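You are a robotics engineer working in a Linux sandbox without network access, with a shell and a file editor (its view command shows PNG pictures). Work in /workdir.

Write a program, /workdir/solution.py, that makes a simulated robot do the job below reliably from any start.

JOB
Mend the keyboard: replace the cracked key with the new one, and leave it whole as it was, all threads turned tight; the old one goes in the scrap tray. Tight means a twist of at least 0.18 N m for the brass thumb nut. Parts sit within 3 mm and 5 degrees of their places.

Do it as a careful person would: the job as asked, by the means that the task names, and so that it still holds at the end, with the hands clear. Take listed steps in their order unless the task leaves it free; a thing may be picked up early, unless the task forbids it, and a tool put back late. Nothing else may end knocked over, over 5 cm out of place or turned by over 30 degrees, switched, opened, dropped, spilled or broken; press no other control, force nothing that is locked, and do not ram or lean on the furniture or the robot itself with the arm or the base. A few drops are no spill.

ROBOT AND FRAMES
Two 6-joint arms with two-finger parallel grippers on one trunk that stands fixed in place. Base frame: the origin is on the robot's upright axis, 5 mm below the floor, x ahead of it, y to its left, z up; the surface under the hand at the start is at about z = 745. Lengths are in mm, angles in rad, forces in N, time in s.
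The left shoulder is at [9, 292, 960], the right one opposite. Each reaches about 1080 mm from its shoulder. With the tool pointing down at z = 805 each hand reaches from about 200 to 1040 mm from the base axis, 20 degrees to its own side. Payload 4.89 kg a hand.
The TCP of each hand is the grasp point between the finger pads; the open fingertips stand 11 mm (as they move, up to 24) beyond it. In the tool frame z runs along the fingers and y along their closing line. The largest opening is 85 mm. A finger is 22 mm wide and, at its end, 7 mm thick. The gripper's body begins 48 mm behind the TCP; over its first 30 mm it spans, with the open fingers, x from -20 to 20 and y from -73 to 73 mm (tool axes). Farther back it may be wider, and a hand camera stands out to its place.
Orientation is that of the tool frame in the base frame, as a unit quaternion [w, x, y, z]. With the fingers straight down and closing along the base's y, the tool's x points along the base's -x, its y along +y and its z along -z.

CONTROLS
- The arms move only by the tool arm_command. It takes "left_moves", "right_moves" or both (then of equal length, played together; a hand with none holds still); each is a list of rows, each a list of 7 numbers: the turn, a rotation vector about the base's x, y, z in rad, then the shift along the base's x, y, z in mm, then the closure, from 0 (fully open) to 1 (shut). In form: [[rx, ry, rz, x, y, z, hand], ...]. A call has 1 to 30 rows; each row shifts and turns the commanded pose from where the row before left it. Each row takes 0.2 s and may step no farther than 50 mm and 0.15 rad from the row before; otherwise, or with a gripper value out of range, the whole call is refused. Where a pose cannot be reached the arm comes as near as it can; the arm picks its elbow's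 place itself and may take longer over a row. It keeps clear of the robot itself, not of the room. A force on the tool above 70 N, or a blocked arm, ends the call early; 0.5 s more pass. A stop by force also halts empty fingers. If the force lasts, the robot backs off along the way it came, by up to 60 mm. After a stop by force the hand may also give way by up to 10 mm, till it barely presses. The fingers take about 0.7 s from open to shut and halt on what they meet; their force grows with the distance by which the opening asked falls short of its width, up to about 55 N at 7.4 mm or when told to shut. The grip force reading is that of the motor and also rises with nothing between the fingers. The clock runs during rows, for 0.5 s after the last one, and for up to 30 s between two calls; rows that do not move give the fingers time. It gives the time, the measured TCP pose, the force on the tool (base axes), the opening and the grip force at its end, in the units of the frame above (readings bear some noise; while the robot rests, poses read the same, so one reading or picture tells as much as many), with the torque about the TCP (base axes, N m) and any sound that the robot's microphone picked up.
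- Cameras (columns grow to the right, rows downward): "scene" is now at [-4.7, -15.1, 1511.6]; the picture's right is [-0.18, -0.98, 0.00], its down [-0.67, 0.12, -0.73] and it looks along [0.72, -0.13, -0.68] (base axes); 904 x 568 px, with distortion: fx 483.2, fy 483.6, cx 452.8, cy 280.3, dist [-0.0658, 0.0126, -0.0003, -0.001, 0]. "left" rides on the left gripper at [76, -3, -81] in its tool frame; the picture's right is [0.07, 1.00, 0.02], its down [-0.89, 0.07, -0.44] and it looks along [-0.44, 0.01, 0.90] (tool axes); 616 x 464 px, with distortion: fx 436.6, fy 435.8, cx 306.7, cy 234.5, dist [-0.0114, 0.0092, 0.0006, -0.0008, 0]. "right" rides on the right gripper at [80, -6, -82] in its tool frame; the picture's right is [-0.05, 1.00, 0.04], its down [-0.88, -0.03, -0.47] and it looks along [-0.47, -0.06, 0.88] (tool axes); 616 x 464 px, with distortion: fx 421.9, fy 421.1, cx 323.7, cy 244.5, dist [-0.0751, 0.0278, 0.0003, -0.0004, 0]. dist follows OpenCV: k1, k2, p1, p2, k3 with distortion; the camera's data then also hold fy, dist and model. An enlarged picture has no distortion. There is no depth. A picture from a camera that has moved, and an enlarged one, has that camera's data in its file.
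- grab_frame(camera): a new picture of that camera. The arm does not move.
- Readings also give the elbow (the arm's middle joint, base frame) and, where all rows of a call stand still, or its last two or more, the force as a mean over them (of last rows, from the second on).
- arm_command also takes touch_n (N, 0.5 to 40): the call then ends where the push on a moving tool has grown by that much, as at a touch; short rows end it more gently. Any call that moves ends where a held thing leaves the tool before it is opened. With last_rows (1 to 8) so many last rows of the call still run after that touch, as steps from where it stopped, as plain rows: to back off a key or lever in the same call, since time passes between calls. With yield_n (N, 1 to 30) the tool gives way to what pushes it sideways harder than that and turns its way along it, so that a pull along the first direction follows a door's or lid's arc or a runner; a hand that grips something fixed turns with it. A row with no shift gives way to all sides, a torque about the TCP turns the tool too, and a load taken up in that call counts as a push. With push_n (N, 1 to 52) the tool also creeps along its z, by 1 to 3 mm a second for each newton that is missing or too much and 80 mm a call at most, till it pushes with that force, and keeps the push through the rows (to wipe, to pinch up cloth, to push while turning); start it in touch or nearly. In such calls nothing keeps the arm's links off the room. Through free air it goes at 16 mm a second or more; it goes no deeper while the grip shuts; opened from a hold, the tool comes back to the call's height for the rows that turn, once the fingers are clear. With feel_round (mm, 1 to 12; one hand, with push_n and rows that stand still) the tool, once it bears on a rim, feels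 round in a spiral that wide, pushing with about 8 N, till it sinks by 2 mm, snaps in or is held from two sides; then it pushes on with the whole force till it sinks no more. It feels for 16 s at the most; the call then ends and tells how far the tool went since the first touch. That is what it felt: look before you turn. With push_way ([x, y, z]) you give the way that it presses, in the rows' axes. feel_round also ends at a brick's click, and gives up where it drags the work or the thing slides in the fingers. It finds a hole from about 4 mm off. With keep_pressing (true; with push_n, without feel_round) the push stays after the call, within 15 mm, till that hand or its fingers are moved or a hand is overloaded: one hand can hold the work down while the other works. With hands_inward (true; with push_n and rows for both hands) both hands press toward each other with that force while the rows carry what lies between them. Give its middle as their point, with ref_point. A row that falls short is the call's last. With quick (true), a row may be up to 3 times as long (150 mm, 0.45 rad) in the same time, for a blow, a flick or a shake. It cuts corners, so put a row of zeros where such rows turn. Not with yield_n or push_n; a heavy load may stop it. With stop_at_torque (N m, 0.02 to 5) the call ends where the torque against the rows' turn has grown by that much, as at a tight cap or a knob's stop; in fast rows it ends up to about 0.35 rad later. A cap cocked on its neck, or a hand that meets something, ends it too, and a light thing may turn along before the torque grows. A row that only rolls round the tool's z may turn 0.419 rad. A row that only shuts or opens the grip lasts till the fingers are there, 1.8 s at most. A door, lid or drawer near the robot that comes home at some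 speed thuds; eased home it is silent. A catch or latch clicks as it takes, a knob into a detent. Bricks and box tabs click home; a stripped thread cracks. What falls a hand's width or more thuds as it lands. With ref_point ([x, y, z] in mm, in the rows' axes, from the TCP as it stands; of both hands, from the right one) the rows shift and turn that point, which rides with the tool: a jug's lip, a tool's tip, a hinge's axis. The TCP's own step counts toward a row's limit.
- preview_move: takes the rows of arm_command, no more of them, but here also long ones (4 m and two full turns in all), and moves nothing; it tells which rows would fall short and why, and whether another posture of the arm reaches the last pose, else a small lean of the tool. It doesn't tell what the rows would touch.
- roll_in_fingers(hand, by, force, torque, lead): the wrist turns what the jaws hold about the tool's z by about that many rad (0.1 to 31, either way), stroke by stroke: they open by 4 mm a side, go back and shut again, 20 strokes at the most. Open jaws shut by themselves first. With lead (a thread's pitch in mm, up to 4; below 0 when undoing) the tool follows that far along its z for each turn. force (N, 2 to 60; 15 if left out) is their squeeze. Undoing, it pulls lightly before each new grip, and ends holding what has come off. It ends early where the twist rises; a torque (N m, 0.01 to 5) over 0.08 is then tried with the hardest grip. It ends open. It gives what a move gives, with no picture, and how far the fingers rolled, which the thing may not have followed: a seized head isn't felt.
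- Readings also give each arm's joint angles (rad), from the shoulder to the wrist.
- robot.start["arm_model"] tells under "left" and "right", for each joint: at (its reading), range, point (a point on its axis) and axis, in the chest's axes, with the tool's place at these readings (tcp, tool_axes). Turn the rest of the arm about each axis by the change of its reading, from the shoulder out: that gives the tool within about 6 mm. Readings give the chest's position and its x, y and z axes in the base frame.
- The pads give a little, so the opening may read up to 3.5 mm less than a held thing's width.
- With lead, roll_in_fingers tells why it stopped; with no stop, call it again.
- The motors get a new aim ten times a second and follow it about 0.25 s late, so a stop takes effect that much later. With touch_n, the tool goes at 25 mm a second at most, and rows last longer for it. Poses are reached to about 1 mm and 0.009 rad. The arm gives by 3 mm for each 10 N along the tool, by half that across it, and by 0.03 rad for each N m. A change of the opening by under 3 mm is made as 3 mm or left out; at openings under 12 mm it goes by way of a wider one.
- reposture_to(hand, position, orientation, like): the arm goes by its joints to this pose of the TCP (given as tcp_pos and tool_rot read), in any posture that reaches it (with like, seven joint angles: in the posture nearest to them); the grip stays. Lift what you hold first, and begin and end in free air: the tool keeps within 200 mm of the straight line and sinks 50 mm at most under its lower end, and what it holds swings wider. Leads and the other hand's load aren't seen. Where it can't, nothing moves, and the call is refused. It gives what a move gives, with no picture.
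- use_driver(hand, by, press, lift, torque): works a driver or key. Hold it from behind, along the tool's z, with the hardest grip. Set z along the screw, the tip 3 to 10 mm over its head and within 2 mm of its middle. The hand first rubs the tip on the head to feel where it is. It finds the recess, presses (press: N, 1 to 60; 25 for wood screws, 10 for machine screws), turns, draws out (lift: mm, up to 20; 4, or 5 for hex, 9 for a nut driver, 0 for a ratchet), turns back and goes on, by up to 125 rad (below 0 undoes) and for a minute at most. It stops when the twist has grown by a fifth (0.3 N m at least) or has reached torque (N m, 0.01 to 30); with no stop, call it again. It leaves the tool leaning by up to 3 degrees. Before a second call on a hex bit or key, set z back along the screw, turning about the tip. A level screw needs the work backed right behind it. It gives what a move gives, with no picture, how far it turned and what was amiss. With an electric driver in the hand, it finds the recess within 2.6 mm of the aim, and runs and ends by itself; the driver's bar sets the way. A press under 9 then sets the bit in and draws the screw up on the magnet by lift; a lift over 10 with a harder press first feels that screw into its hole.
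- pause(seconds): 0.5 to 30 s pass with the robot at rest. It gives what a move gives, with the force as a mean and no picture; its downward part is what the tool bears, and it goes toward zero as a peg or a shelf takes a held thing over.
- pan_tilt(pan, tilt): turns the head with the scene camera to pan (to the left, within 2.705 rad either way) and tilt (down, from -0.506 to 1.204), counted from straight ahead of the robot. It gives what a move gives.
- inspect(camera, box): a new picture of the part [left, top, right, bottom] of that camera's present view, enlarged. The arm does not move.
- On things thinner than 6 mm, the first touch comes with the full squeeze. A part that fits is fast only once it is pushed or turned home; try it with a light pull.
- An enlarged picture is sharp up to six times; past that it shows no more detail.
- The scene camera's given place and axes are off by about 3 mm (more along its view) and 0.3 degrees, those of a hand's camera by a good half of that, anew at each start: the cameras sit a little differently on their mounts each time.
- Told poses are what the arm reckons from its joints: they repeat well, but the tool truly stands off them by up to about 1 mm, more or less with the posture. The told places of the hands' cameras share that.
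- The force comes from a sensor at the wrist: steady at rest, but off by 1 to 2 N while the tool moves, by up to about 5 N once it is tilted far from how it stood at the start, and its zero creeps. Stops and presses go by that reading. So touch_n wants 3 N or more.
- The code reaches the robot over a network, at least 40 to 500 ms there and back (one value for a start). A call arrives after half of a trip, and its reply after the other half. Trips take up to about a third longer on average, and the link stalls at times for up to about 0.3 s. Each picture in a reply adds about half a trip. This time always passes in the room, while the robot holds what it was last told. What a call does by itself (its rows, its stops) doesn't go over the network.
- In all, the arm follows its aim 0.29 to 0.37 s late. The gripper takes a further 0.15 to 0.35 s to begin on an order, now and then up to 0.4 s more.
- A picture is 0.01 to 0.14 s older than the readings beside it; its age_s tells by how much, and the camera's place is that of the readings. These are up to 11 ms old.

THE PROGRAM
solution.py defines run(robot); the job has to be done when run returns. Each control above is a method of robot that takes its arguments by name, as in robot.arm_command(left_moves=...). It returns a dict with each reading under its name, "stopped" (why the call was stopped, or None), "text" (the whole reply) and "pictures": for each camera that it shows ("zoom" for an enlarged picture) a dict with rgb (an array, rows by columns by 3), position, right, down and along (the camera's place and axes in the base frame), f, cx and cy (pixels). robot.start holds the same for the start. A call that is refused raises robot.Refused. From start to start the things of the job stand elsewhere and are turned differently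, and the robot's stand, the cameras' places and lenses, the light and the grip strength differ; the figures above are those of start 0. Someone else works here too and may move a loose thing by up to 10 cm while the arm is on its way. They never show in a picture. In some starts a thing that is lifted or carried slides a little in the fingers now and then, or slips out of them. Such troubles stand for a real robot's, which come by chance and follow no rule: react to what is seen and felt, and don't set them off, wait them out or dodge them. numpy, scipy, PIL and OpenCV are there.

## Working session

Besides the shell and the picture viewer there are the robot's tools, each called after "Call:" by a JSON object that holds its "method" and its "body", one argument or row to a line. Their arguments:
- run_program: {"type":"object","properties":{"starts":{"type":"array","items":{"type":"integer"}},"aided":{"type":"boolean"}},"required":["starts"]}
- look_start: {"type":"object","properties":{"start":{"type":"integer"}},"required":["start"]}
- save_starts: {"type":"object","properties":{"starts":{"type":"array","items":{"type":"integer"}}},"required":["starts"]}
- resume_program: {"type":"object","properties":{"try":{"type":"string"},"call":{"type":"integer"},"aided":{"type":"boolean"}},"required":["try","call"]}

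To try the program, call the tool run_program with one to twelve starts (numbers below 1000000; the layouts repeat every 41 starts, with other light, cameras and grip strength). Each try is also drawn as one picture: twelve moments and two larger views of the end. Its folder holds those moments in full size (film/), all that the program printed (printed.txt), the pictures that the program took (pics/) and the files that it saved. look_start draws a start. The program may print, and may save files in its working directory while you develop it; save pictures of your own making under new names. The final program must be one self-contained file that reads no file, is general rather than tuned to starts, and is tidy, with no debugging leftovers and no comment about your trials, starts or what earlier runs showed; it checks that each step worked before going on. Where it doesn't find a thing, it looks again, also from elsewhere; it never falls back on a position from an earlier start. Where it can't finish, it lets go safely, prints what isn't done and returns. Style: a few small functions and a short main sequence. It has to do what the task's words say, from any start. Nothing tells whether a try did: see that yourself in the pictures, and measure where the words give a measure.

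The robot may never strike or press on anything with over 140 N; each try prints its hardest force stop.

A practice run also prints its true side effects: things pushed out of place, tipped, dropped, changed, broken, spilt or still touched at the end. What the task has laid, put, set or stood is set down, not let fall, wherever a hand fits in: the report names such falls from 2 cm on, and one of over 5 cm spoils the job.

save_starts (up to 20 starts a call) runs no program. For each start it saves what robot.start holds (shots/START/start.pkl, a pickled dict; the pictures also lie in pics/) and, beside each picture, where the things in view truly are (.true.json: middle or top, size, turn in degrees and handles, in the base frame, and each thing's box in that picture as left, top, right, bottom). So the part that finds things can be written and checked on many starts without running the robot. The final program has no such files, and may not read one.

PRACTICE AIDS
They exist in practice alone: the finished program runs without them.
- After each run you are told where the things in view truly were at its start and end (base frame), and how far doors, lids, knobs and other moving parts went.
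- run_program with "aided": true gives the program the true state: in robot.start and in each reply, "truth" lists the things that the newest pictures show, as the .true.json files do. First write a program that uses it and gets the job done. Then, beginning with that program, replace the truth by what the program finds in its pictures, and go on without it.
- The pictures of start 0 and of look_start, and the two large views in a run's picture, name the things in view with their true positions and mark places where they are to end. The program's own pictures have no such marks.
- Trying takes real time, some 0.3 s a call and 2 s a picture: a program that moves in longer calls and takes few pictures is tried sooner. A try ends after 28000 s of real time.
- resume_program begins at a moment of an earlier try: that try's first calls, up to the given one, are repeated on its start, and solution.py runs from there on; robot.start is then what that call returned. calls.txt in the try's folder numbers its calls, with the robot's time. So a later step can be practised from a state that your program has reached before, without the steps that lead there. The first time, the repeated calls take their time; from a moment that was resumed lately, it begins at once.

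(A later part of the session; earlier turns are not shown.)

Call:
{"method": "run_program", "body": {
  "starts": [25,26,27,28,29,30,31,32,33,34]
}}

```text
start 25: the program ran to its end; ended at 1223 s after 252 calls; force stops 0; side effects: none; picture: runs/037_start25/film.png
truly, at the start (base frame, mm): c piano key middle [780.0, -269.0, 783.0], turned 81.0 degrees; c sharp piano key middle [758.0, -256.0, 784.0], turned 81.0 degrees; new key middle [817.0, -32.0, 762.0], turned -90.0 degrees; d sharp piano key middle [762.0, -230.0, 784.0], turned 81.0 degrees; e piano key middle [787.0, -225.0, 783.0], turned 81.0 degrees; f piano key middle [791.0, -203.0, 783.0], turned 81.0 degrees; f sharp piano key middle [768.0, -191.0, 784.0], turned 81.0 degrees; g piano key middle [794.0, -181.0, 783.0], turned 81.0 degrees; g sharp piano key middle [772.0, -166.0, 784.0], turned 81.0 degrees; a piano key middle [797.0, -159.0, 783.0], turned 81.0 degrees; a sharp piano key middle [776.0, -141.0, 784.0], turned 81.0 degrees; b piano key middle [801.0, -137.0, 783.0], turned 81.0 degrees; key stop rail middle [720.0, -191.0, 797.0], turned 81.0 degrees; name board middle [808.0, -205.0, 813.0], turned 81.0 degrees; brass thumb nut middle [705.0, -285.0, 810.0], turned 81.0 degrees; brass thumb nut middle [734.0, -98.0, 810.0], turned 81.0 degrees
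truly, at the end (base frame, mm): c piano key middle [781.0, -269.0, 783.0], turned 81.0 degrees; c sharp piano key middle [757.0, -256.0, 784.0], turned 81.0 degrees; new key middle [784.0, -247.0, 783.0], turned 81.0 degrees; d sharp piano key middle [762.0, -230.0, 784.0], turned 82.0 degrees; e piano key middle [787.0, -225.0, 783.0], turned 82.0 degrees; f piano key middle [791.0, -203.0, 783.0], turned 81.0 degrees; f sharp piano key middle [768.0, -191.0, 784.0], turned 81.0 degrees; g piano key middle [794.0, -181.0, 783.0], turned 81.0 degrees; g sharp piano key middle [772.0, -166.0, 784.0], turned 81.0 degrees; a piano key middle [797.0, -159.0, 783.0], turned 81.0 degrees; a sharp piano key middle [776.0, -141.0, 784.0], turned 81.0 degrees; b piano key middle [801.0, -137.0, 783.0], turned 81.0 degrees; key stop rail middle [720.0, -191.0, 797.0], turned 82.0 degrees; name board middle [808.0, -206.0, 813.0], turned 81.0 degrees; brass thumb nut middle [705.0, -285.0, 810.0], turned -62.0 degrees; brass thumb nut middle [734.0, -98.0, 810.0], turned -82.0 degrees
The keyboard is mended.

start 26: the program ran to its end; ended at 1290 s after 252 calls; force stops 0; side effects: none; picture: runs/037_start26/film.png
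truly, at the start (base frame, mm): c piano key middle [811.0, -203.0, 791.0], turned 77.0 degrees; c sharp piano key middle [787.0, -188.0, 791.0], turned 77.0 degrees; new key middle [835.0, 44.0, 765.0], turned -113.0 degrees; d sharp piano key middle [794.0, -159.0, 791.0], turned 77.0 degrees; e piano key middle [822.0, -155.0, 791.0], turned 77.0 degrees; f piano key middle [828.0, -131.0, 791.0], turned 77.0 degrees; f sharp piano key middle [803.0, -116.0, 791.0], turned 77.0 degrees; g piano key middle [833.0, -107.0, 791.0], turned 77.0 degrees; g sharp piano key middle [810.0, -89.0, 791.0], turned 77.0 degrees; a piano key middle [839.0, -83.0, 791.0], turned 77.0 degrees; a sharp piano key middle [816.0, -61.0, 791.0], turned 77.0 degrees; b piano key middle [844.0, -59.0, 791.0], turned 77.0 degrees; key stop rail middle [750.0, -113.0, 806.0], turned 77.0 degrees; name board middle [846.0, -135.0, 824.0], turned 77.0 degrees; brass thumb nut middle [727.0, -216.0, 820.0], turned 77.0 degrees; brass thumb nut middle [774.0, -11.0, 820.0], turned 77.0 degrees
truly, at the end (base frame, mm): c piano key middle [811.0, -203.0, 791.0], turned 77.0 degrees; c sharp piano key middle [787.0, -188.0, 791.0], turned 77.0 degrees; new key middle [817.0, -180.0, 791.0], turned 78.0 degrees; d sharp piano key middle [794.0, -159.0, 791.0], turned 77.0 degrees; e piano key middle [822.0, -155.0, 791.0], turned 77.0 degrees; f piano key middle [828.0, -131.0, 791.0], turned 77.0 degrees; f sharp piano key middle [803.0, -116.0, 791.0], turned 77.0 degrees; g piano key middle [833.0, -107.0, 791.0], turned 77.0 degrees; g sharp piano key middle [810.0, -89.0, 791.0], turned 77.0 degrees; a piano key middle [839.0, -83.0, 791.0], turned 77.0 degrees; a sharp piano key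 middle [816.0, -61.0, 791.0], turned 77.0 degrees; b piano key middle [844.0, -59.0, 791.0], turned 77.0 degrees; key stop rail middle [750.0, -114.0, 806.0], turned 77.0 degrees; name board middle [846.0, -135.0, 824.0], turned 77.0 degrees; brass thumb nut middle [727.0, -216.0, 820.0], turned 7.0 degrees; brass thumb nut middle [774.0, -11.0, 820.0], turned -15.0 degrees
The keyboard is mended.

start 27: the program ran to its end; ended at 400 s after 68 calls; force stops 0; side effects: none; picture: runs/037_start27/film.png
truly, at the start (base frame, mm): c piano key middle [834.0, 152.0, 776.0], turned -90.0 degrees; c sharp piano key middle [859.0, 143.0, 776.0], turned -90.0 degrees; new key middle [807.0, -93.0, 757.0], turned -102.0 degrees; d sharp piano key middle [859.0, 115.0, 776.0], turned -90.0 degrees; e piano key middle [834.0, 106.0, 776.0], turned -90.0 degrees; f piano key middle [833.0, 84.0, 776.0], turned -90.0 degrees; f sharp piano key middle [858.0, 75.0, 776.0], turned -90.0 degrees; g piano key middle [833.0, 61.0, 776.0], turned -90.0 degrees; g sharp piano key middle [858.0, 49.0, 776.0], turned -90.0 degrees; a piano key middle [833.0, 38.0, 776.0], turned -90.0 degrees; a sharp piano key middle [858.0, 23.0, 776.0], turned -90.0 degrees; b piano key middle [833.0, 15.0, 776.0], turned -90.0 degrees; key stop rail middle [907.0, 83.0, 790.0], turned -90.0 degrees; name board middle [816.0, 84.0, 806.0], turned -90.0 degrees; brass thumb nut middle [908.0, 180.0, 803.0], turned -90.0 degrees; brass thumb nut middle [906.0, -14.0, 803.0], turned -90.0 degrees
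truly, at the end (base frame, mm): c piano key middle [834.0, 152.0, 776.0], turned -90.0 degrees; c sharp piano key middle [859.0, 143.0, 776.0], turned -90.0 degrees; new key middle [807.0, -93.0, 757.0], turned -102.0 degrees; d sharp piano key middle [859.0, 115.0, 776.0], turned -90.0 degrees; e piano key middle [834.0, 106.0, 776.0], turned -90.0 degrees; f piano key middle [833.0, 84.0, 776.0], turned -90.0 degrees; f sharp piano key middle [858.0, 75.0, 776.0], turned -90.0 degrees; g piano key middle [833.0, 61.0, 776.0], turned -90.0 degrees; g sharp piano key middle [858.0, 49.0, 776.0], turned -90.0 degrees; a piano key middle [833.0, 38.0, 776.0], turned -90.0 degrees; a sharp piano key middle [858.0, 23.0, 776.0], turned -90.0 degrees; b piano key middle [833.0, 15.0, 776.0], turned -90.0 degrees; key stop rail middle [907.0, 83.0, 790.0], turned -90.0 degrees; name board middle [739.0, 424.0, 754.0], turned -91.0 degrees; brass thumb nut middle [738.0, 261.0, 739.0], turned 89.0 degrees; brass thumb nut middle [906.0, -14.0, 803.0], turned -90.0 degrees
Stopped: the thumb nut or its place is out of reach. Not done: take off the thumb nut, take off the stop rail, scrap the cracked key, put on the new key, put on the stop rail, put on the thumb nut, put on the thumb nut, put on the name board

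start 28: the program ran to its end; ended at 1318 s after 279 calls; force stops 0; side effects: none; picture: runs/037_start28/film.png
truly, at the start (base frame, mm): c piano key middle [849.0, -201.0, 795.0], turned 86.0 degrees; c sharp piano key middle [822.0, -189.0, 796.0], turned 86.0 degrees; new key middle [817.0, 68.0, 776.0], turned 70.0 degrees; d sharp piano key middle [824.0, -159.0, 796.0], turned 86.0 degrees; e piano key middle [852.0, -151.0, 795.0], turned 86.0 degrees; f piano key middle [854.0, -125.0, 795.0], turned 86.0 degrees; f sharp piano key middle [827.0, -115.0, 796.0], turned 86.0 degrees; g piano key middle [856.0, -100.0, 795.0], turned 86.0 degrees; g sharp piano key middle [829.0, -86.0, 796.0], turned 86.0 degrees; a piano key middle [858.0, -75.0, 795.0], turned 86.0 degrees; a sharp piano key middle [831.0, -57.0, 796.0], turned 86.0 degrees; b piano key middle [859.0, -50.0, 795.0], turned 86.0 degrees; key stop rail middle [773.0, -120.0, 811.0], turned 86.0 degrees; name board middle [874.0, -127.0, 829.0], turned 86.0 degrees; brass thumb nut middle [765.0, -227.0, 825.0], turned 86.0 degrees; brass thumb nut middle [780.0, -12.0, 825.0], turned 86.0 degrees
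truly, at the end (base frame, mm): c piano key middle [849.0, -201.0, 795.0], turned 86.0 degrees; c sharp piano key middle [822.0, -189.0, 796.0], turned 86.0 degrees; new key middle [850.0, -176.0, 795.0], turned 86.0 degrees; d sharp piano key middle [824.0, -159.0, 796.0], turned 86.0 degrees; e piano key middle [852.0, -151.0, 795.0], turned 86.0 degrees; f piano key middle [854.0, -125.0, 795.0], turned 86.0 degrees; f sharp piano key middle [827.0, -115.0, 796.0], turned 86.0 degrees; g piano key middle [856.0, -100.0, 795.0], turned 86.0 degrees; g sharp piano key middle [829.0, -86.0, 796.0], turned 86.0 degrees; a piano key middle [858.0, -75.0, 795.0], turned 86.0 degrees; a sharp piano key middle [831.0, -57.0, 796.0], turned 86.0 degrees; b piano key middle [859.0, -50.0, 795.0], turned 86.0 degrees; key stop rail middle [773.0, -120.0, 811.0], turned 86.0 degrees; name board middle [874.0, -128.0, 829.0], turned 86.0 degrees; brass thumb nut middle [765.0, -227.0, 825.0], turned 130.0 degrees; brass thumb nut middle [780.0, -12.0, 825.0], turned -38.0 degrees
The keyboard is mended.

start 29: the program ran to its end; ended at 1421 s after 240 calls; force stops 0; side effects: none; picture: runs/037_start29/film.png
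truly, at the start (base frame, mm): c piano key middle [774.0, -156.0, 795.0], turned 92.0 degrees; c sharp piano key middle [747.0, -147.0, 795.0], turned 92.0 degrees; new key middle [776.0, 112.0, 776.0], turned 67.0 degrees; d sharp piano key middle [746.0, -118.0, 795.0], turned 92.0 degrees; e piano key middle [773.0, -107.0, 795.0], turned 92.0 degrees; f piano key middle [772.0, -83.0, 795.0], turned 92.0 degrees; f sharp piano key middle [745.0, -75.0, 795.0], turned 92.0 degrees; g piano key middle [771.0, -59.0, 795.0], turned 92.0 degrees; g sharp piano key middle [744.0, -47.0, 795.0], turned 92.0 degrees; a piano key middle [770.0, -34.0, 795.0], turned 92.0 degrees; a sharp piano key middle [743.0, -20.0, 795.0], turned 92.0 degrees; b piano key middle [770.0, -10.0, 795.0], turned 92.0 degrees; key stop rail middle [693.0, -85.0, 810.0], turned 92.0 degrees; name board middle [791.0, -83.0, 827.0], turned 92.0 degrees; brass thumb nut middle [697.0, -189.0, 824.0], turned 92.0 degrees; brass thumb nut middle [690.0, 18.0, 824.0], turned 92.0 degrees
truly, at the end (base frame, mm): c piano key middle [774.0, -156.0, 795.0], turned 92.0 degrees; c sharp piano key middle [747.0, -147.0, 795.0], turned 92.0 degrees; new key middle [773.0, -132.0, 795.0], turned 92.0 degrees; d sharp piano key middle [746.0, -118.0, 795.0], turned 92.0 degrees; e piano key middle [773.0, -107.0, 795.0], turned 92.0 degrees; f piano key middle [772.0, -83.0, 795.0], turned 92.0 degrees; f sharp piano key middle [745.0, -75.0, 795.0], turned 92.0 degrees; g piano key middle [771.0, -59.0, 795.0], turned 92.0 degrees; g sharp piano key middle [744.0, -47.0, 795.0], turned 92.0 degrees; a piano key middle [770.0, -34.0, 795.0], turned 92.0 degrees; a sharp piano key middle [743.0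, -20.0, 795.0], turned 92.0 degrees; b piano key middle [770.0, -10.0, 795.0], turned 92.0 degrees; key stop rail middle [694.0, -85.0, 810.0], turned 92.0 degrees; name board middle [790.0, -81.0, 827.0], turned 92.0 degrees; brass thumb nut middle [697.0, -189.0, 824.0], turned 152.0 degrees; brass thumb nut middle [690.0, 18.0, 824.0], turned 115.0 degrees
The keyboard is mended.

start 30: the program ran to its end; ended at 1356 s after 260 calls; force stops 0; side effects: none; picture: runs/037_start30/film.png
truly, at the start (base frame, mm): c piano key middle [828.0, -218.0, 777.0], turned 84.0 degrees; c sharp piano key middle [804.0, -206.0, 777.0], turned 84.0 degrees; new key middle [871.0, 59.0, 759.0], turned 105.0 degrees; d sharp piano key middle [806.0, -178.0, 777.0], turned 84.0 degrees; e piano key middle [833.0, -171.0, 777.0], turned 84.0 degrees; f piano key middle [835.0, -148.0, 777.0], turned 84.0 degrees; f sharp piano key middle [810.0, -137.0, 777.0], turned 84.0 degrees; g piano key middle [838.0, -124.0, 777.0], turned 84.0 degrees; g sharp piano key middle [813.0, -110.0, 777.0], turned 84.0 degrees; a piano key middle [840.0, -101.0, 777.0], turned 84.0 degrees; a sharp piano key middle [816.0, -83.0, 777.0], turned 84.0 degrees; b piano key middle [842.0, -77.0, 777.0], turned 84.0 degrees; key stop rail middle [760.0, -140.0, 792.0], turned 84.0 degrees; name board middle [854.0, -149.0, 808.0], turned 84.0 degrees; brass thumb nut middle [750.0, -240.0, 805.0], turned 84.0 degrees; brass thumb nut middle [769.0, -40.0, 805.0], turned 84.0 degrees
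truly, at the end (base frame, mm): c piano key middle [828.0, -218.0, 777.0], turned 84.0 degrees; c sharp piano key middle [804.0, -206.0, 777.0], turned 85.0 degrees; new key middle [831.0, -195.0, 777.0], turned 84.0 degrees; d sharp piano key middle [806.0, -178.0, 777.0], turned 84.0 degrees; e piano key middle [833.0, -171.0, 777.0], turned 85.0 degrees; f piano key middle [835.0, -148.0, 777.0], turned 84.0 degrees; f sharp piano key middle [810.0, -137.0, 777.0], turned 84.0 degrees; g piano key middle [838.0, -124.0, 777.0], turned 84.0 degrees; g sharp piano key middle [813.0, -110.0, 777.0], turned 84.0 degrees; a piano key middle [840.0, -101.0, 777.0], turned 84.0 degrees; a sharp piano key middle [816.0, -83.0, 777.0], turned 84.0 degrees; b piano key middle [842.0, -77.0, 777.0], turned 84.0 degrees; key stop rail middle [760.0, -141.0, 792.0], turned 84.0 degrees; name board middle [854.0, -150.0, 808.0], turned 84.0 degrees; brass thumb nut middle [750.0, -240.0, 805.0], turned -64.0 degrees; brass thumb nut middle [769.0, -40.0, 805.0], turned -78.0 degrees
The keyboard is mended.

start 31: the program ran to its end; ended at 108 s after 35 calls; force stops 0; side effects: none; picture: runs/037_start31/film.png
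truly, at the start (base frame, mm): c piano key middle [910.0, -72.0, 795.0], turned 96.0 degrees; c sharp piano key middle [882.0, -65.0, 795.0], turned 96.0 degrees; new key middle [828.0, 150.0, 765.0], turned -83.0 degrees; d sharp piano key middle [879.0, -36.0, 795.0], turned 96.0 degrees; e piano key middle [905.0, -23.0, 795.0], turned 96.0 degrees; f piano key middle [903.0, 1.0, 795.0], turned 96.0 degrees; f sharp piano key middle [875.0, 8.0, 795.0], turned 96.0 degrees; g piano key middle [900.0, 26.0, 795.0], turned 96.0 degrees; g sharp piano key middle [872.0, 36.0, 795.0], turned 96.0 degrees; a piano key middle [898.0, 51.0, 795.0], turned 96.0 degrees; a sharp piano key middle [869.0, 64.0, 795.0], turned 96.0 degrees; b piano key middle [895.0, 75.0, 795.0], turned 96.0 degrees; key stop rail middle [823.0, -6.0, 811.0], turned 96.0 degrees; name board middle [922.0, 3.0, 828.0], turned 96.0 degrees; brass thumb nut middle [834.0, -111.0, 824.0], turned 96.0 degrees; brass thumb nut middle [813.0, 98.0, 824.0], turned 96.0 degrees
truly, at the end (base frame, mm): c piano key middle [910.0, -72.0, 795.0], turned 96.0 degrees; c sharp piano key middle [882.0, -65.0, 795.0], turned 96.0 degrees; new key middle [828.0, 150.0, 765.0], turned -83.0 degrees; d sharp piano key middle [879.0, -36.0, 795.0], turned 96.0 degrees; e piano key middle [905.0, -23.0, 795.0], turned 96.0 degrees; f piano key middle [903.0, 1.0, 795.0], turned 96.0 degrees; f sharp piano key middle [875.0, 8.0, 795.0], turned 96.0 degrees; g piano key middle [900.0, 26.0, 795.0], turned 96.0 degrees; g sharp piano key middle [872.0, 36.0, 795.0], turned 96.0 degrees; a piano key middle [898.0, 51.0, 795.0], turned 96.0 degrees; a sharp piano key middle [869.0, 64.0, 795.0], turned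 96.0 degrees; b piano key middle [895.0, 75.0, 795.0], turned 96.0 degrees; key stop rail middle [823.0, -6.0, 811.0], turned 96.0 degrees; name board middle [922.0, 3.0, 828.0], turned 96.0 degrees; brass thumb nut middle [834.0, -111.0, 824.0], turned 96.0 degrees; brass thumb nut middle [813.0, 98.0, 824.0], turned 96.0 degrees
Stopped: the name board or its place is out of reach. Not done: take off the name board, take off the thumb nut, take off the thumb nut, take off the stop rail, scrap the cracked key, put on the new key, put on the stop rail, put on the thumb nut, put on the thumb nut, put on the name board

start 32: the program ran to its end; ended at 1345 s after 288 calls; force stops 0; side effects: none; picture: runs/037_start32/film.png
truly, at the start (base frame, mm): c piano key middle [840.0, -252.0, 782.0], turned 78.0 degrees; c sharp piano key middle [815.0, -237.0, 782.0], turned 78.0 degrees; new key middle [896.0, 4.0, 762.0], turned -96.0 degrees; d sharp piano key middle [821.0, -208.0, 782.0], turned 78.0 degrees; e piano key middle [850.0, -203.0, 782.0], turned 78.0 degrees; f piano key middle [855.0, -179.0, 782.0], turned 78.0 degrees; f sharp piano key middle [830.0, -165.0, 782.0], turned 78.0 degrees; g piano key middle [860.0, -154.0, 782.0], turned 78.0 degrees; g sharp piano key middle [836.0, -137.0, 782.0], turned 78.0 degrees; a piano key middle [865.0, -130.0, 782.0], turned 78.0 degrees; a sharp piano key middle [841.0, -109.0, 782.0], turned 78.0 degrees; b piano key middle [870.0, -105.0, 782.0], turned 78.0 degrees; key stop rail middle [776.0, -163.0, 797.0], turned 78.0 degrees; name board middle [874.0, -183.0, 815.0], turned 78.0 degrees; brass thumb nut middle [755.0, -267.0, 811.0], turned 78.0 degrees; brass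 thumb nut middle [797.0, -59.0, 811.0], turned 78.0 degrees
truly, at the end (base frame, mm): c piano key middle [840.0, -252.0, 782.0], turned 78.0 degrees; c sharp piano key middle [815.0, -237.0, 782.0], turned 78.0 degrees; new key middle [845.0, -228.0, 782.0], turned 79.0 degrees; d sharp piano key middle [821.0, -208.0, 782.0], turned 78.0 degrees; e piano key middle [850.0, -203.0, 782.0], turned 78.0 degrees; f piano key middle [855.0, -179.0, 782.0], turned 78.0 degrees; f sharp piano key middle [830.0, -164.0, 782.0], turned 78.0 degrees; g piano key middle [860.0, -154.0, 782.0], turned 78.0 degrees; g sharp piano key middle [836.0, -137.0, 782.0], turned 79.0 degrees; a piano key middle [865.0, -130.0, 782.0], turned 78.0 degrees; a sharp piano key middle [841.0, -109.0, 782.0], turned 78.0 degrees; b piano key middle [870.0, -105.0, 782.0], turned 78.0 degrees; key stop rail middle [777.0, -163.0, 797.0], turned 79.0 degrees; name board middle [874.0, -182.0, 815.0], turned 79.0 degrees; brass thumb nut middle [755.0, -267.0, 811.0], turned 7.0 degrees; brass thumb nut middle [797.0, -59.0, 811.0], turned 147.0 degrees
The keyboard is mended.

start 33: the program ran to its end; ended at 1465 s after 254 calls; force stops 0; side effects: none; picture: runs/037_start33/film.png
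truly, at the start (base frame, mm): c piano key middle [773.0, -227.0, 777.0], turned 85.0 degrees; c sharp piano key middle [748.0, -215.0, 778.0], turned 85.0 degrees; new key middle [709.0, 67.0, 759.0], turned 104.0 degrees; d sharp piano key middle [750.0, -186.0, 778.0], turned 85.0 degrees; e piano key middle [777.0, -179.0, 777.0], turned 85.0 degrees; f piano key middle [779.0, -155.0, 777.0], turned 85.0 degrees; f sharp piano key middle [753.0, -144.0, 778.0], turned 85.0 degrees; g piano key middle [781.0, -130.0, 777.0], turned 85.0 degrees; g sharp piano key middle [756.0, -116.0, 778.0], turned 85.0 degrees; a piano key middle [783.0, -106.0, 777.0], turned 85.0 degrees; a sharp piano key middle [758.0, -89.0, 778.0], turned 85.0 degrees; b piano key middle [785.0, -82.0, 777.0], turned 85.0 degrees; key stop rail middle [701.0, -148.0, 793.0], turned 85.0 degrees; name board middle [798.0, -156.0, 810.0], turned 85.0 degrees; brass thumb nut middle [693.0, -251.0, 806.0], turned 85.0 degrees; brass thumb nut middle [710.0, -45.0, 806.0], turned 85.0 degrees
truly, at the end (base frame, mm): c piano key middle [773.0, -227.0, 777.0], turned 85.0 degrees; c sharp piano key middle [748.0, -215.0, 778.0], turned 85.0 degrees; new key middle [775.0, -203.0, 777.0], turned 86.0 degrees; d sharp piano key middle [750.0, -186.0, 778.0], turned 85.0 degrees; e piano key middle [777.0, -179.0, 777.0], turned 86.0 degrees; f piano key middle [779.0, -155.0, 777.0], turned 85.0 degrees; f sharp piano key middle [753.0, -144.0, 778.0], turned 85.0 degrees; g piano key middle [781.0, -130.0, 777.0], turned 85.0 degrees; g sharp piano key middle [756.0, -116.0, 778.0], turned 85.0 degrees; a piano key middle [783.0, -106.0, 777.0], turned 85.0 degrees; a sharp piano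 key middle [758.0, -89.0, 778.0], turned 85.0 degrees; b piano key middle [785.0, -82.0, 777.0], turned 85.0 degrees; key stop rail middle [702.0, -148.0, 793.0], turned 85.0 degrees; name board middle [798.0, -156.0, 810.0], turned 85.0 degrees; brass thumb nut middle [693.0, -251.0, 806.0], turned 67.0 degrees; brass thumb nut middle [710.0, -45.0, 806.0], turned 47.0 degrees
The keyboard is mended.

start 34: the program ran to its end; ended at 1385 s after 396 calls; force stops 0; side effects: none; picture: runs/037_start34/film.png
truly, at the start (base frame, mm): c piano key middle [866.0, -257.0, 786.0], turned 82.0 degrees; c sharp piano key middle [841.0, -244.0, 786.0], turned 82.0 degrees; new key middle [881.0, 17.0, 767.0], turned -74.0 degrees; d sharp piano key middle [845.0, -214.0, 786.0], turned 82.0 degrees; e piano key middle [873.0, -208.0, 786.0], turned 82.0 degrees; f piano key middle [876.0, -183.0, 786.0], turned 82.0 degrees; f sharp piano key middle [850.0, -170.0, 786.0], turned 82.0 degrees; g piano key middle [880.0, -158.0, 786.0], turned 82.0 degrees; g sharp piano key middle [854.0, -142.0, 786.0], turned 82.0 degrees; a piano key middle [883.0, -133.0, 786.0], turned 82.0 degrees; a sharp piano key middle [858.0, -114.0, 786.0], turned 82.0 degrees; b piano key middle [886.0, -109.0, 786.0], turned 82.0 degrees; key stop rail middle [796.0, -172.0, 802.0], turned 82.0 degrees; name board middle [896.0, -185.0, 819.0], turned 82.0 degrees; brass thumb nut middle [782.0, -278.0, 815.0], turned 82.0 degrees; brass thumb nut middle [810.0, -67.0, 815.0], turned 82.0 degrees
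truly, at the end (base frame, mm): c piano key middle [866.0, -257.0, 786.0], turned 82.0 degrees; c sharp piano key middle [841.0, -244.0, 786.0], turned 82.0 degrees; new key middle [881.0, 17.0, 767.0], turned -74.0 degrees; d sharp piano key middle [845.0, -214.0, 786.0], turned 82.0 degrees; e piano key middle [873.0, -208.0, 786.0], turned 82.0 degrees; f piano key middle [876.0, -183.0, 786.0], turned 82.0 degrees; f sharp piano key middle [850.0, -170.0, 786.0], turned 82.0 degrees; g piano key middle [880.0, -158.0, 786.0], turned 82.0 degrees; g sharp piano key middle [854.0, -142.0, 786.0], turned 82.0 degrees; a piano key middle [883.0, -133.0, 786.0], turned 82.0 degrees; a sharp piano key middle [858.0, -114.0, 786.0], turned 82.0 degrees; b piano key middle [886.0, -109.0, 786.0], turned 82.0 degrees; key stop rail middle [784.0, -551.0, 744.0], turned 82.0 degrees; name board middle [726.0, -536.0, 762.0], turned 83.0 degrees; brass thumb nut middle [778.0, -364.0, 745.0], turned 82.0 degrees; brass thumb nut middle [838.0, -371.0, 745.0], turned 82.0 degrees
Stopped: the scrap tray is not where it was. Not done: scrap the cracked key, put on the new key, put on the stop rail, put on the thumb nut, put on the thumb nut, put on the name board
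```

View /workdir/runs/037_start27/film.png

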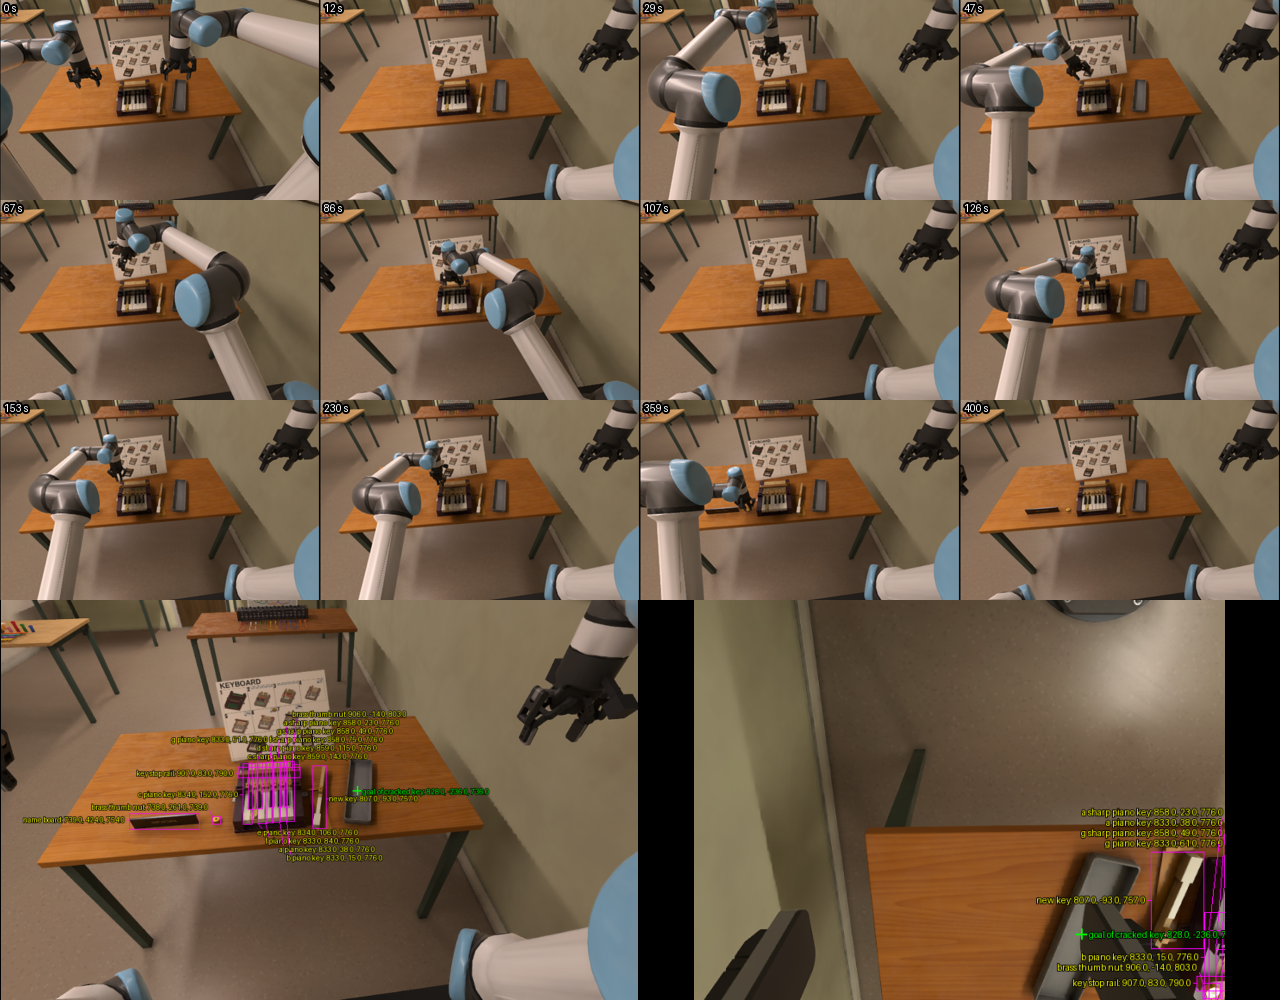

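View /workdir/runs/037_start31/film.png

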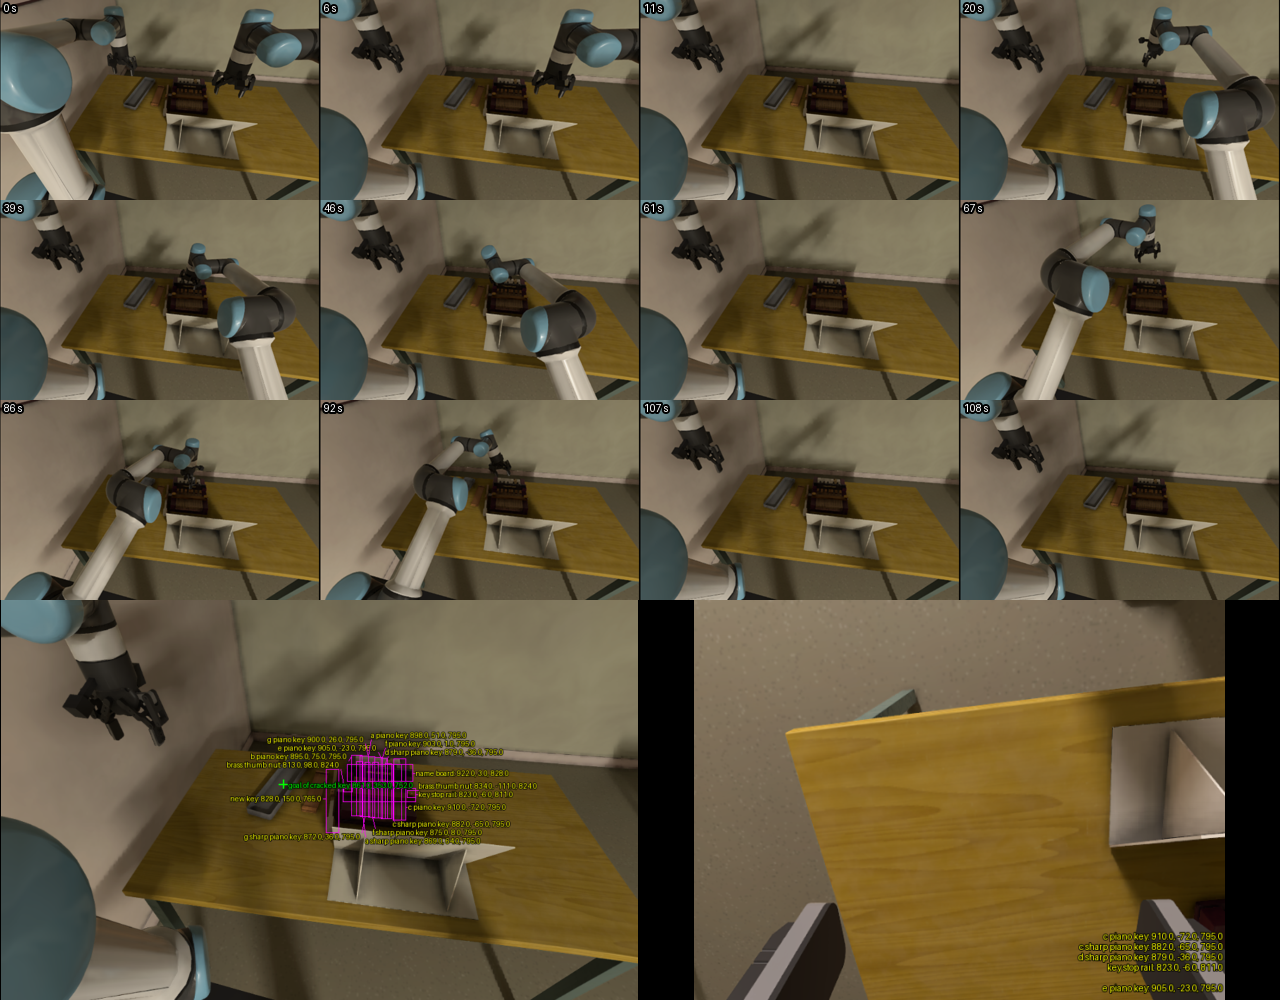

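View /workdir/runs/037_start34/film.png

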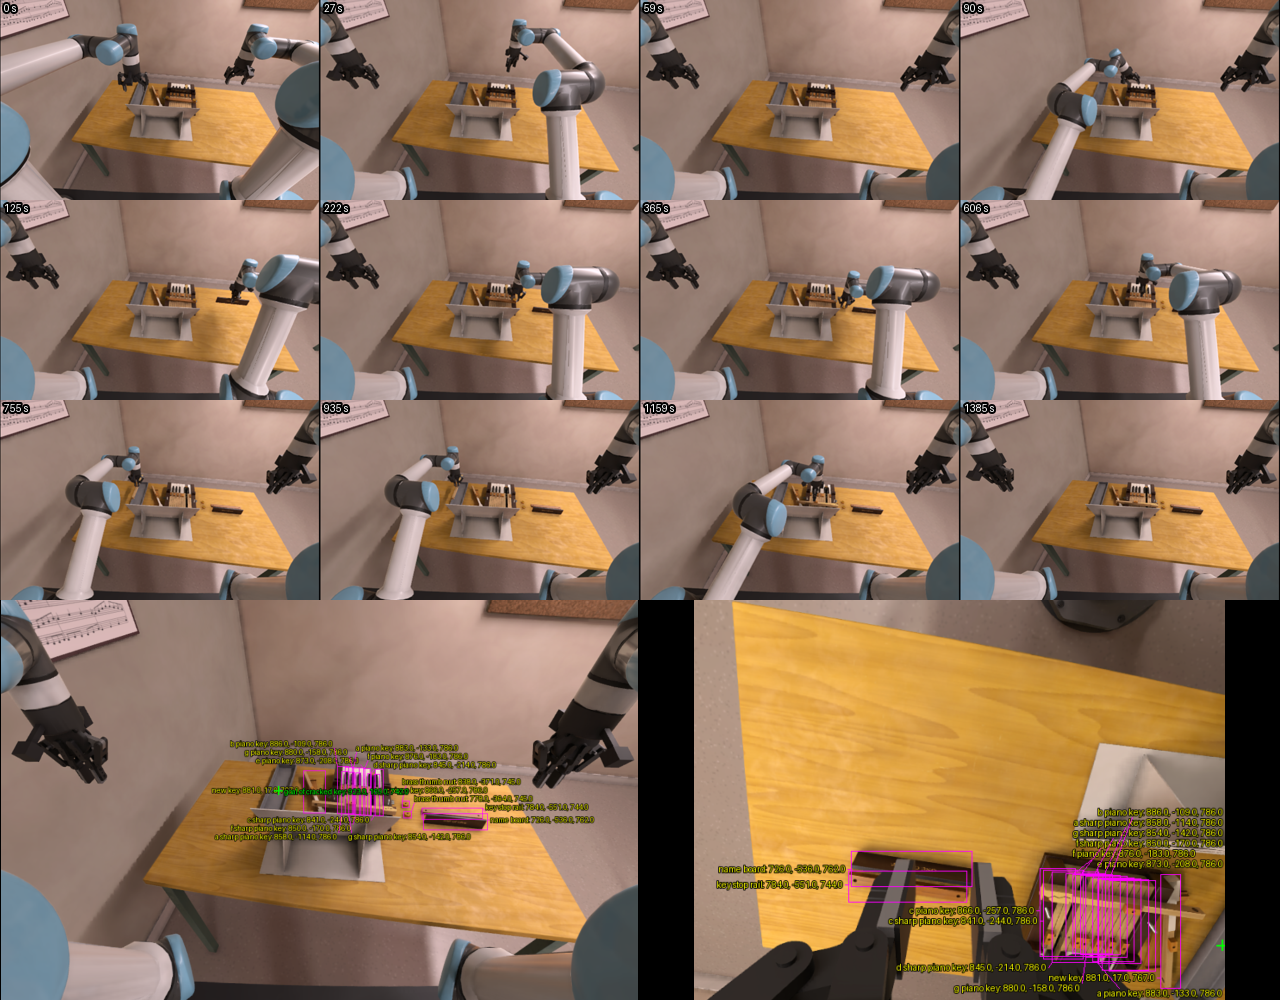

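```bash
cd /workdir && ls dev shots | head -100; cat dev/spy.py | head -120
```

```text
dev:
L.sh
R.sh
base.py
collect.py
drops.py
dry.py
ed.py
ends.py
lib.py
mont.py
pick.py
plan.py
q1.py
q2.py
respot.py
sheet.py
show.py
spy.py
trays.pkl
vis.py

shots:
0
1
10
11
12
13
14
15
16
17
18
19
2
3
4
5
6
7
8
9
# ---- development only
import pickle as _pk, time as _tm
np.set_printoptions(suppress=True, precision=1, linewidth=200)
_S = dict(t=0, truth={}, first={}, n=0, robot=None, seen={})
def log(*a):
    if _S['robot'] is None: return
    with open('log.txt', 'a') as f:
        f.write('%4d %5.0f ' % (_S.get('calls', 0), _S['t']) + ' '.join('%.3f' % x if isinstance(x, float) else str(x) for x in a) + '\n')
def mils(a, b):
    return step_between(a, b) * [1e3, 1e3, 1e3, 1, 1, 1]
def _note(d):
    _S['t'] = d.get('time', _S['t'])
    if d.get('truth') and d.get('pictures'):
        _S['truth'] = d['truth']
        for t in d['truth']: _S['first'].setdefault(t['name'], t)
    for k in d:
        if 'sound' in k and d[k]: log('   SOUND', d[k])
    if d.get('stopped') and 'as much as was asked' not in d['stopped'] and 'roll' not in str(d.keys()): log('   STOP', d['stopped'][:150])
def spy(robot):
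    _S['robot'] = robot
    _note(robot.start)
    if 'left_tcp_pos' not in robot.start: robot.start.update({k: v for k, v in robot.pause(seconds=0.5).items() if k != 'pictures'})
    for name in ('arm_command', 'inspect', 'roll_in_fingers', 'grab_frame', 'pan_tilt', 'pause', 'preview_move', 'reposture_to'):
        def wrapped(_f=getattr(robot, name), **kw):
            d = _f(**kw); _S['calls'] = _S.get('calls', 0) + 1; _note(d); return d
        setattr(robot, name, wrapped)
def error(part, pose, fresh=False):
    if not _S['truth'] or fresh: return ''
    c = carry(pose, part.corners.mean(0))
    ts = [t for t in _S['truth'] if part.name.split()[0] in t['name']]
    if not ts: return 'no truth'
    t = min(ts, key=lambda t: norm(c - t['centre']))
    return 'ERR %s tilt %s' % ((c - t['centre']) @ pose[:3, :3], t['tilt'])
def keep(tag, views, shape, pose, scale, prior=None):
    if _S['robot'] is None: return
    name = ([k for k, v in globals().items() if v is shape and k.isupper()] + [f'{k}[{i}].shape' for k, v in globals().items() if k.endswith('_FACES') for i, f in enumerate(v) if f.shape is shape])[0]
    _S['n'] += 1
    vs = [(dict(v.picture, rgb=cv2.imencode('.jpg', v.picture['rgb'], [1, 97])[1]), v.eye, v.tool, v.width) for v in views]
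    with open('fits.pkl', 'ab') as f:
        _pk.dump((_S.get('calls', 0), tag, vs, name, pose, scale, prior, _S['truth']), f)
def spotted(b, part, views, found, point):
    if not found: return log('spotted nothing', part.name)
    q, face, pose = max(found, key=lambda f: f[0]); part.lie_on(face)
    log('spotted', part.name, len(views), 'face', face, place(inv(b.keyboard) @ pose), heading(inv(b.keyboard) @ pose), ' '.join('%.2f' % max([0] + [f[0] for f in found if f[1] == k]) for k in range(len(part.faces))), error(part, pose))
    keep('spot', views, part.shape, pose, b.scale, dict(point=point, kb=b.keyboard, index=b.parts.index(part), parts=[(p.name, p.face, p.pose, p.known) for p in b.parts]))
def final():
    log('END cpu', _tm.process_time())
```

```bash
cd /workdir && sed -n 95,200p runs/037_start34/calls.txt | cut -c1-200; ls runs/037_start34/pics | sed -n 1,200p | tr '\n' ' '
```

```text
95 636.7 s inspect
96 637.1 s inspect
97 641.4 s arm_command
98 641.7 s inspect
99 642.1 s inspect
100 647.5 s arm_command
101 649.8 s arm_command
102 650.1 s inspect
103 654.4 s arm_command
104 654.6 s inspect
105 658.9 s arm_command
106 659.1 s inspect
107 663.6 s arm_command
108 668.1 s arm_command
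109 668.4 s inspect
110 672.8 s arm_command
111 673.1 s inspect
112 677.5 s arm_command
113 677.7 s inspect
114 685.2 s arm_command
115 689.5 s arm_command
116 692.0 s arm_command
117 692.2 s inspect
118 692.6 s inspect
119 694.5 s arm_command
120 696.0 s arm_command
121 697.5 s arm_command
122 702.4 s arm_command
123 704.5 s arm_command
124 708.5 s arm_command
125 712.2 s arm_command
126 716.9 s arm_command
127 718.7 s arm_command
128 720.8 s arm_command
129 721.0 s inspect
130 721.4 s inspect
131 726.4 s arm_command
132 731.9 s arm_command
133 734.2 s arm_command
134 734.5 s inspect
135 735.0 s inspect
136 736.8 s arm_command
137 738.2 s arm_command
138 739.7 s arm_command
139 743.3 s arm_command
140 745.4 s arm_command
141 748.5 s arm_command
142 754.6 s arm_command
143 754.9 s inspect
144 755.3 s inspect
145 761.8 s arm_command
146 766.6 s arm_command
147 768.5 s arm_command
148 770.6 s arm_command
149 770.9 s inspect
150 771.3 s inspect
151 775.1 s arm_command
152 777.9 s arm_command
153 778.2 s inspect
154 782.4 s arm_command
155 782.7 s inspect
156 787.1 s arm_command
157 787.4 s inspect
158 795.2 s arm_command
159 797.3 s arm_command
160 797.5 s inspect
161 797.9 s inspect
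162 799.8 s arm_command
163 803.6 s arm_command
164 805.7 s arm_command
165 808.8 s arm_command
166 815.1 s arm_command
167 815.4 s inspect
168 815.8 s inspect
169 822.3 s arm_command
170 827.1 s arm_command
171 828.9 s arm_command
172 831.0 s arm_command
173 831.3 s inspect
174 831.7 s inspect
175 835.5 s arm_command
176 837.8 s arm_command
177 838.1 s inspect
178 842.3 s arm_command
179 842.6 s inspect
180 847.0 s arm_command
181 847.3 s inspect
182 855.2 s arm_command
183 857.6 s arm_command
184 858.0 s inspect
185 858.4 s inspect
186 862.4 s arm_command
187 864.3 s arm_command
188 867.3 s arm_command
189 873.6 s arm_command
190 873.9 s inspect
191 874.3 s inspect
192 880.7 s arm_command
193 885.2 s arm_command
194 887.0 s arm_command
195 889.1 s arm_command
196 889.4 s inspect
197 889.8 s inspect
198 893.6 s arm_command
199 895.9 s arm_command
200 896.2 s inspect
000_left.json 000_left.png 000_right.json 000_right.png 000_scene.json 000_scene.png 001_left.json 001_left.png 002_right.json 002_right.png 008_scene.json 008_scene.png 009_zoom.json 009_zoom.png 012_zoom.json 012_zoom.png 015_zoom.json 015_zoom.png 018_zoom.json 018_zoom.png 021_zoom.json 021_zoom.png 023_zoom.json 023_zoom.png 026_zoom.json 026_zoom.png 031_zoom.json 031_zoom.png 034_zoom.json 034_zoom.png 037_zoom.json 037_zoom.png 040_zoom.json 040_zoom.png 043_zoom.json 043_zoom.png 047_zoom.json 047_zoom.png 048_zoom.json 048_zoom.png 059_zoom.json 059_zoom.png 060_zoom.json 060_zoom.png 064_zoom.json 064_zoom.png 065_zoom.json 065_zoom.png 085_zoom.json 085_zoom.png 086_zoom.json 086_zoom.png 088_zoom.json 088_zoom.png 089_zoom.json 089_zoom.png 105_zoom.json 105_zoom.png 106_zoom.json 106_zoom.png 108_zoom.json 108_zoom.png 109_zoom.json 109_zoom.png 121_zoom.json 121_zoom.png 122_zoom.json 122_zoom.png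 125_zoom.json 125_zoom.png 126_zoom.json 126_zoom.png 129_zoom.json 129_zoom.png 131_zoom.json 131_zoom.png 133_zoom.json 133_zoom.png 136_zoom.json 136_zoom.png 138_zoom.json 138_zoom.png 141_zoom.json 141_zoom.png 145_zoom.json 145_zoom.png 146_zoom.json 146_zoom.png 158_zoom.json 158_zoom.png 159_zoom.json 159_zoom.png 163_zoom.json 163_zoom.png 164_zoom.json 164_zoom.png 173_zoom.json 173_zoom.png 174_zoom.json 174_zoom.png 179_zoom.json 179_zoom.png 180_zoom.json 180_zoom.png 183_zoom.json 183_zoom.png 185_zoom.json 185_zoom.png 187_zoom.json 187_zoom.png 191_zoom.json 191_zoom.png 192_zoom.json 192_zoom.png 198_zoom.json 198_zoom.png 199_zoom.json 199_zoom.png 204_zoom.json 204_zoom.png 205_zoom.json 205_zoom.png 209_zoom.json 209_zoom.png 211_zoom.json 211_zoom.png 213_zoom.json 213_zoom.png 216_zoom.json 216_zoom.png 217_zoom.json 217_zoom.png 222_zoom.json 222_zoom.png 223_zoom.json 223_zoom.png 229_zoom.json 229_zoom.png 230_zoom.json 230_zoom.png 233_zoom.json 233_zoom.png 235_zoom.json 235_zoom.png 237_zoom.json 237_zoom.png 240_zoom.json 240_zoom.png 241_zoom.json 241_zoom.png 249_zoom.json 249_zoom.png 250_zoom.json 250_zoom.png 255_zoom.json 255_zoom.png 256_zoom.json 256_zoom.png 259_zoom.json 259_zoom.png 261_zoom.json 261_zoom.png 263_zoom.json 263_zoom.png 266_zoom.json 266_zoom.png 267_zoom.json 267_zoom.png 276_zoom.json 276_zoom.png 277_zoom.json 277_zoom.png 282_zoom.json 282_zoom.png 283_zoom.json 283_zoom.png 286_zoom.json 286_zoom.png 288_zoom.json 288_zoom.png 290_zoom.json 290_zoom.png 294_zoom.json 294_zoom.png 295_zoom.json 295_zoom.png 302_zoom.json 302_zoom.png 303_zoom.json 303_zoom.png 308_zoom.json 308_zoom.png 309_zoom.json 309_zoom.png 312_zoom.json 312_zoom.png 314_zoom.json 314_zoom.png 316_zoom.json 316_zoom.png 
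```

```bash
cd /workdir && cat dev/sheet.py; python3 dev/sheet.py runs/037_start34 128 206 5; cat dev/plan.py; cat dev/dry.py
```

```text
import sys,glob,os
from PIL import Image,ImageDraw
r,a,b=sys.argv[1],int(sys.argv[2]),int(sys.argv[3])
cols=int(sys.argv[4]) if len(sys.argv)>4 else 6
fs=[f for f in sorted(glob.glob(r+'/pics/*.png')) if a<=int(os.path.basename(f)[:3])<=b]
w=1680//cols;h=w*3//4
out=Image.new('RGB',(cols*w,h*((len(fs)+cols-1)//cols)))
for i,f in enumerate(fs):
    im=Image.open(f).convert('RGB'); im.thumbnail((w,h)); ImageDraw.Draw(im).text((3,3),os.path.basename(f)[:3],fill=(0,255,255)); out.paste(im,(i%cols*w,i//cols*h))
out.save('/tmp/a.png'); print(len(fs))
25
exec(open('/workdir/dev/lib.py').read())
class R:
    def __init__(s,n): s.start=start(n)
    def grab_frame(s,camera): return s.start
def bench(s,T=None,S=None):
    b=Bench(R(s)); b.keyboard,b.scale=tkb(s)
    if T is not None: b.keyboard,b.scale=T,S
    b.is_bare=lambda *a:True
    return b
exec(open('/workdir/dev/plan.py').read())
TR=pickle.load(open('/workdir/dev/trays.pkl','rb'))
seed=int(sys.argv[1]); rng=np.random.default_rng(seed)
def dry(s,amp):
    T,S=tkb(s); D=shift(*amp*rng.uniform(-1,1,3)*[25,60,8])@T@turn(z=amp*rng.uniform(-.1,.1)); k=1+amp*(rng.uniform(.94,1.09)/S-1)
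    b=bench(s,D,S*k); b.seen=b.keyboard; out=[]
    o=s if not amp else int(rng.integers(20)); To,So=tkb(o)
    def rel(P): Q=inv(To)@P; Q[:3,3]*=b.scale/So; return D@Q
    def locate(p):
        if not p.known: p.pose,p.known=rel(TR[o][p.shape is KEY]),True
    def take(arm,part,grip):
        arm.load=part; part.hold=inv(grip); st=b.stance(arm,part,grip)
        out.append('%s%s%d%s'%(part.name[0:3],arm.side[0].upper(),b.clearance(arm,st@grip),'~'*int(abs(st[2,1])>.1)))
    def lay(arm,goal):
        p=arm.load; p.pose=goal; p.tight=True; arm.load=None; out[-1]+='/%d'%b.clearance(arm,goal@inv(p.hold))
    b.locate,b.take,b.lay,b.mount=locate,take,lay,lay
    b.find_keyboard=b.calibrate=b.let_go=b.carry_over=b.confirm=b.look=lambda *a:True
    try:
        for st in repair_steps(b): persist(b,*st)
        r=''
    except Trouble as t: r=str(t)
    if r or any('-' in x for x in out) or (not amp and heading(T)>0): print(s,o,place(D).round(),'%.2f'%heading(D),' '.join(out),r,flush=True)
for s in range(20):
    if seed==0 or heading(tkb(s)[0])>0 or s%3==seed%3: dry(s,seed>0)
```

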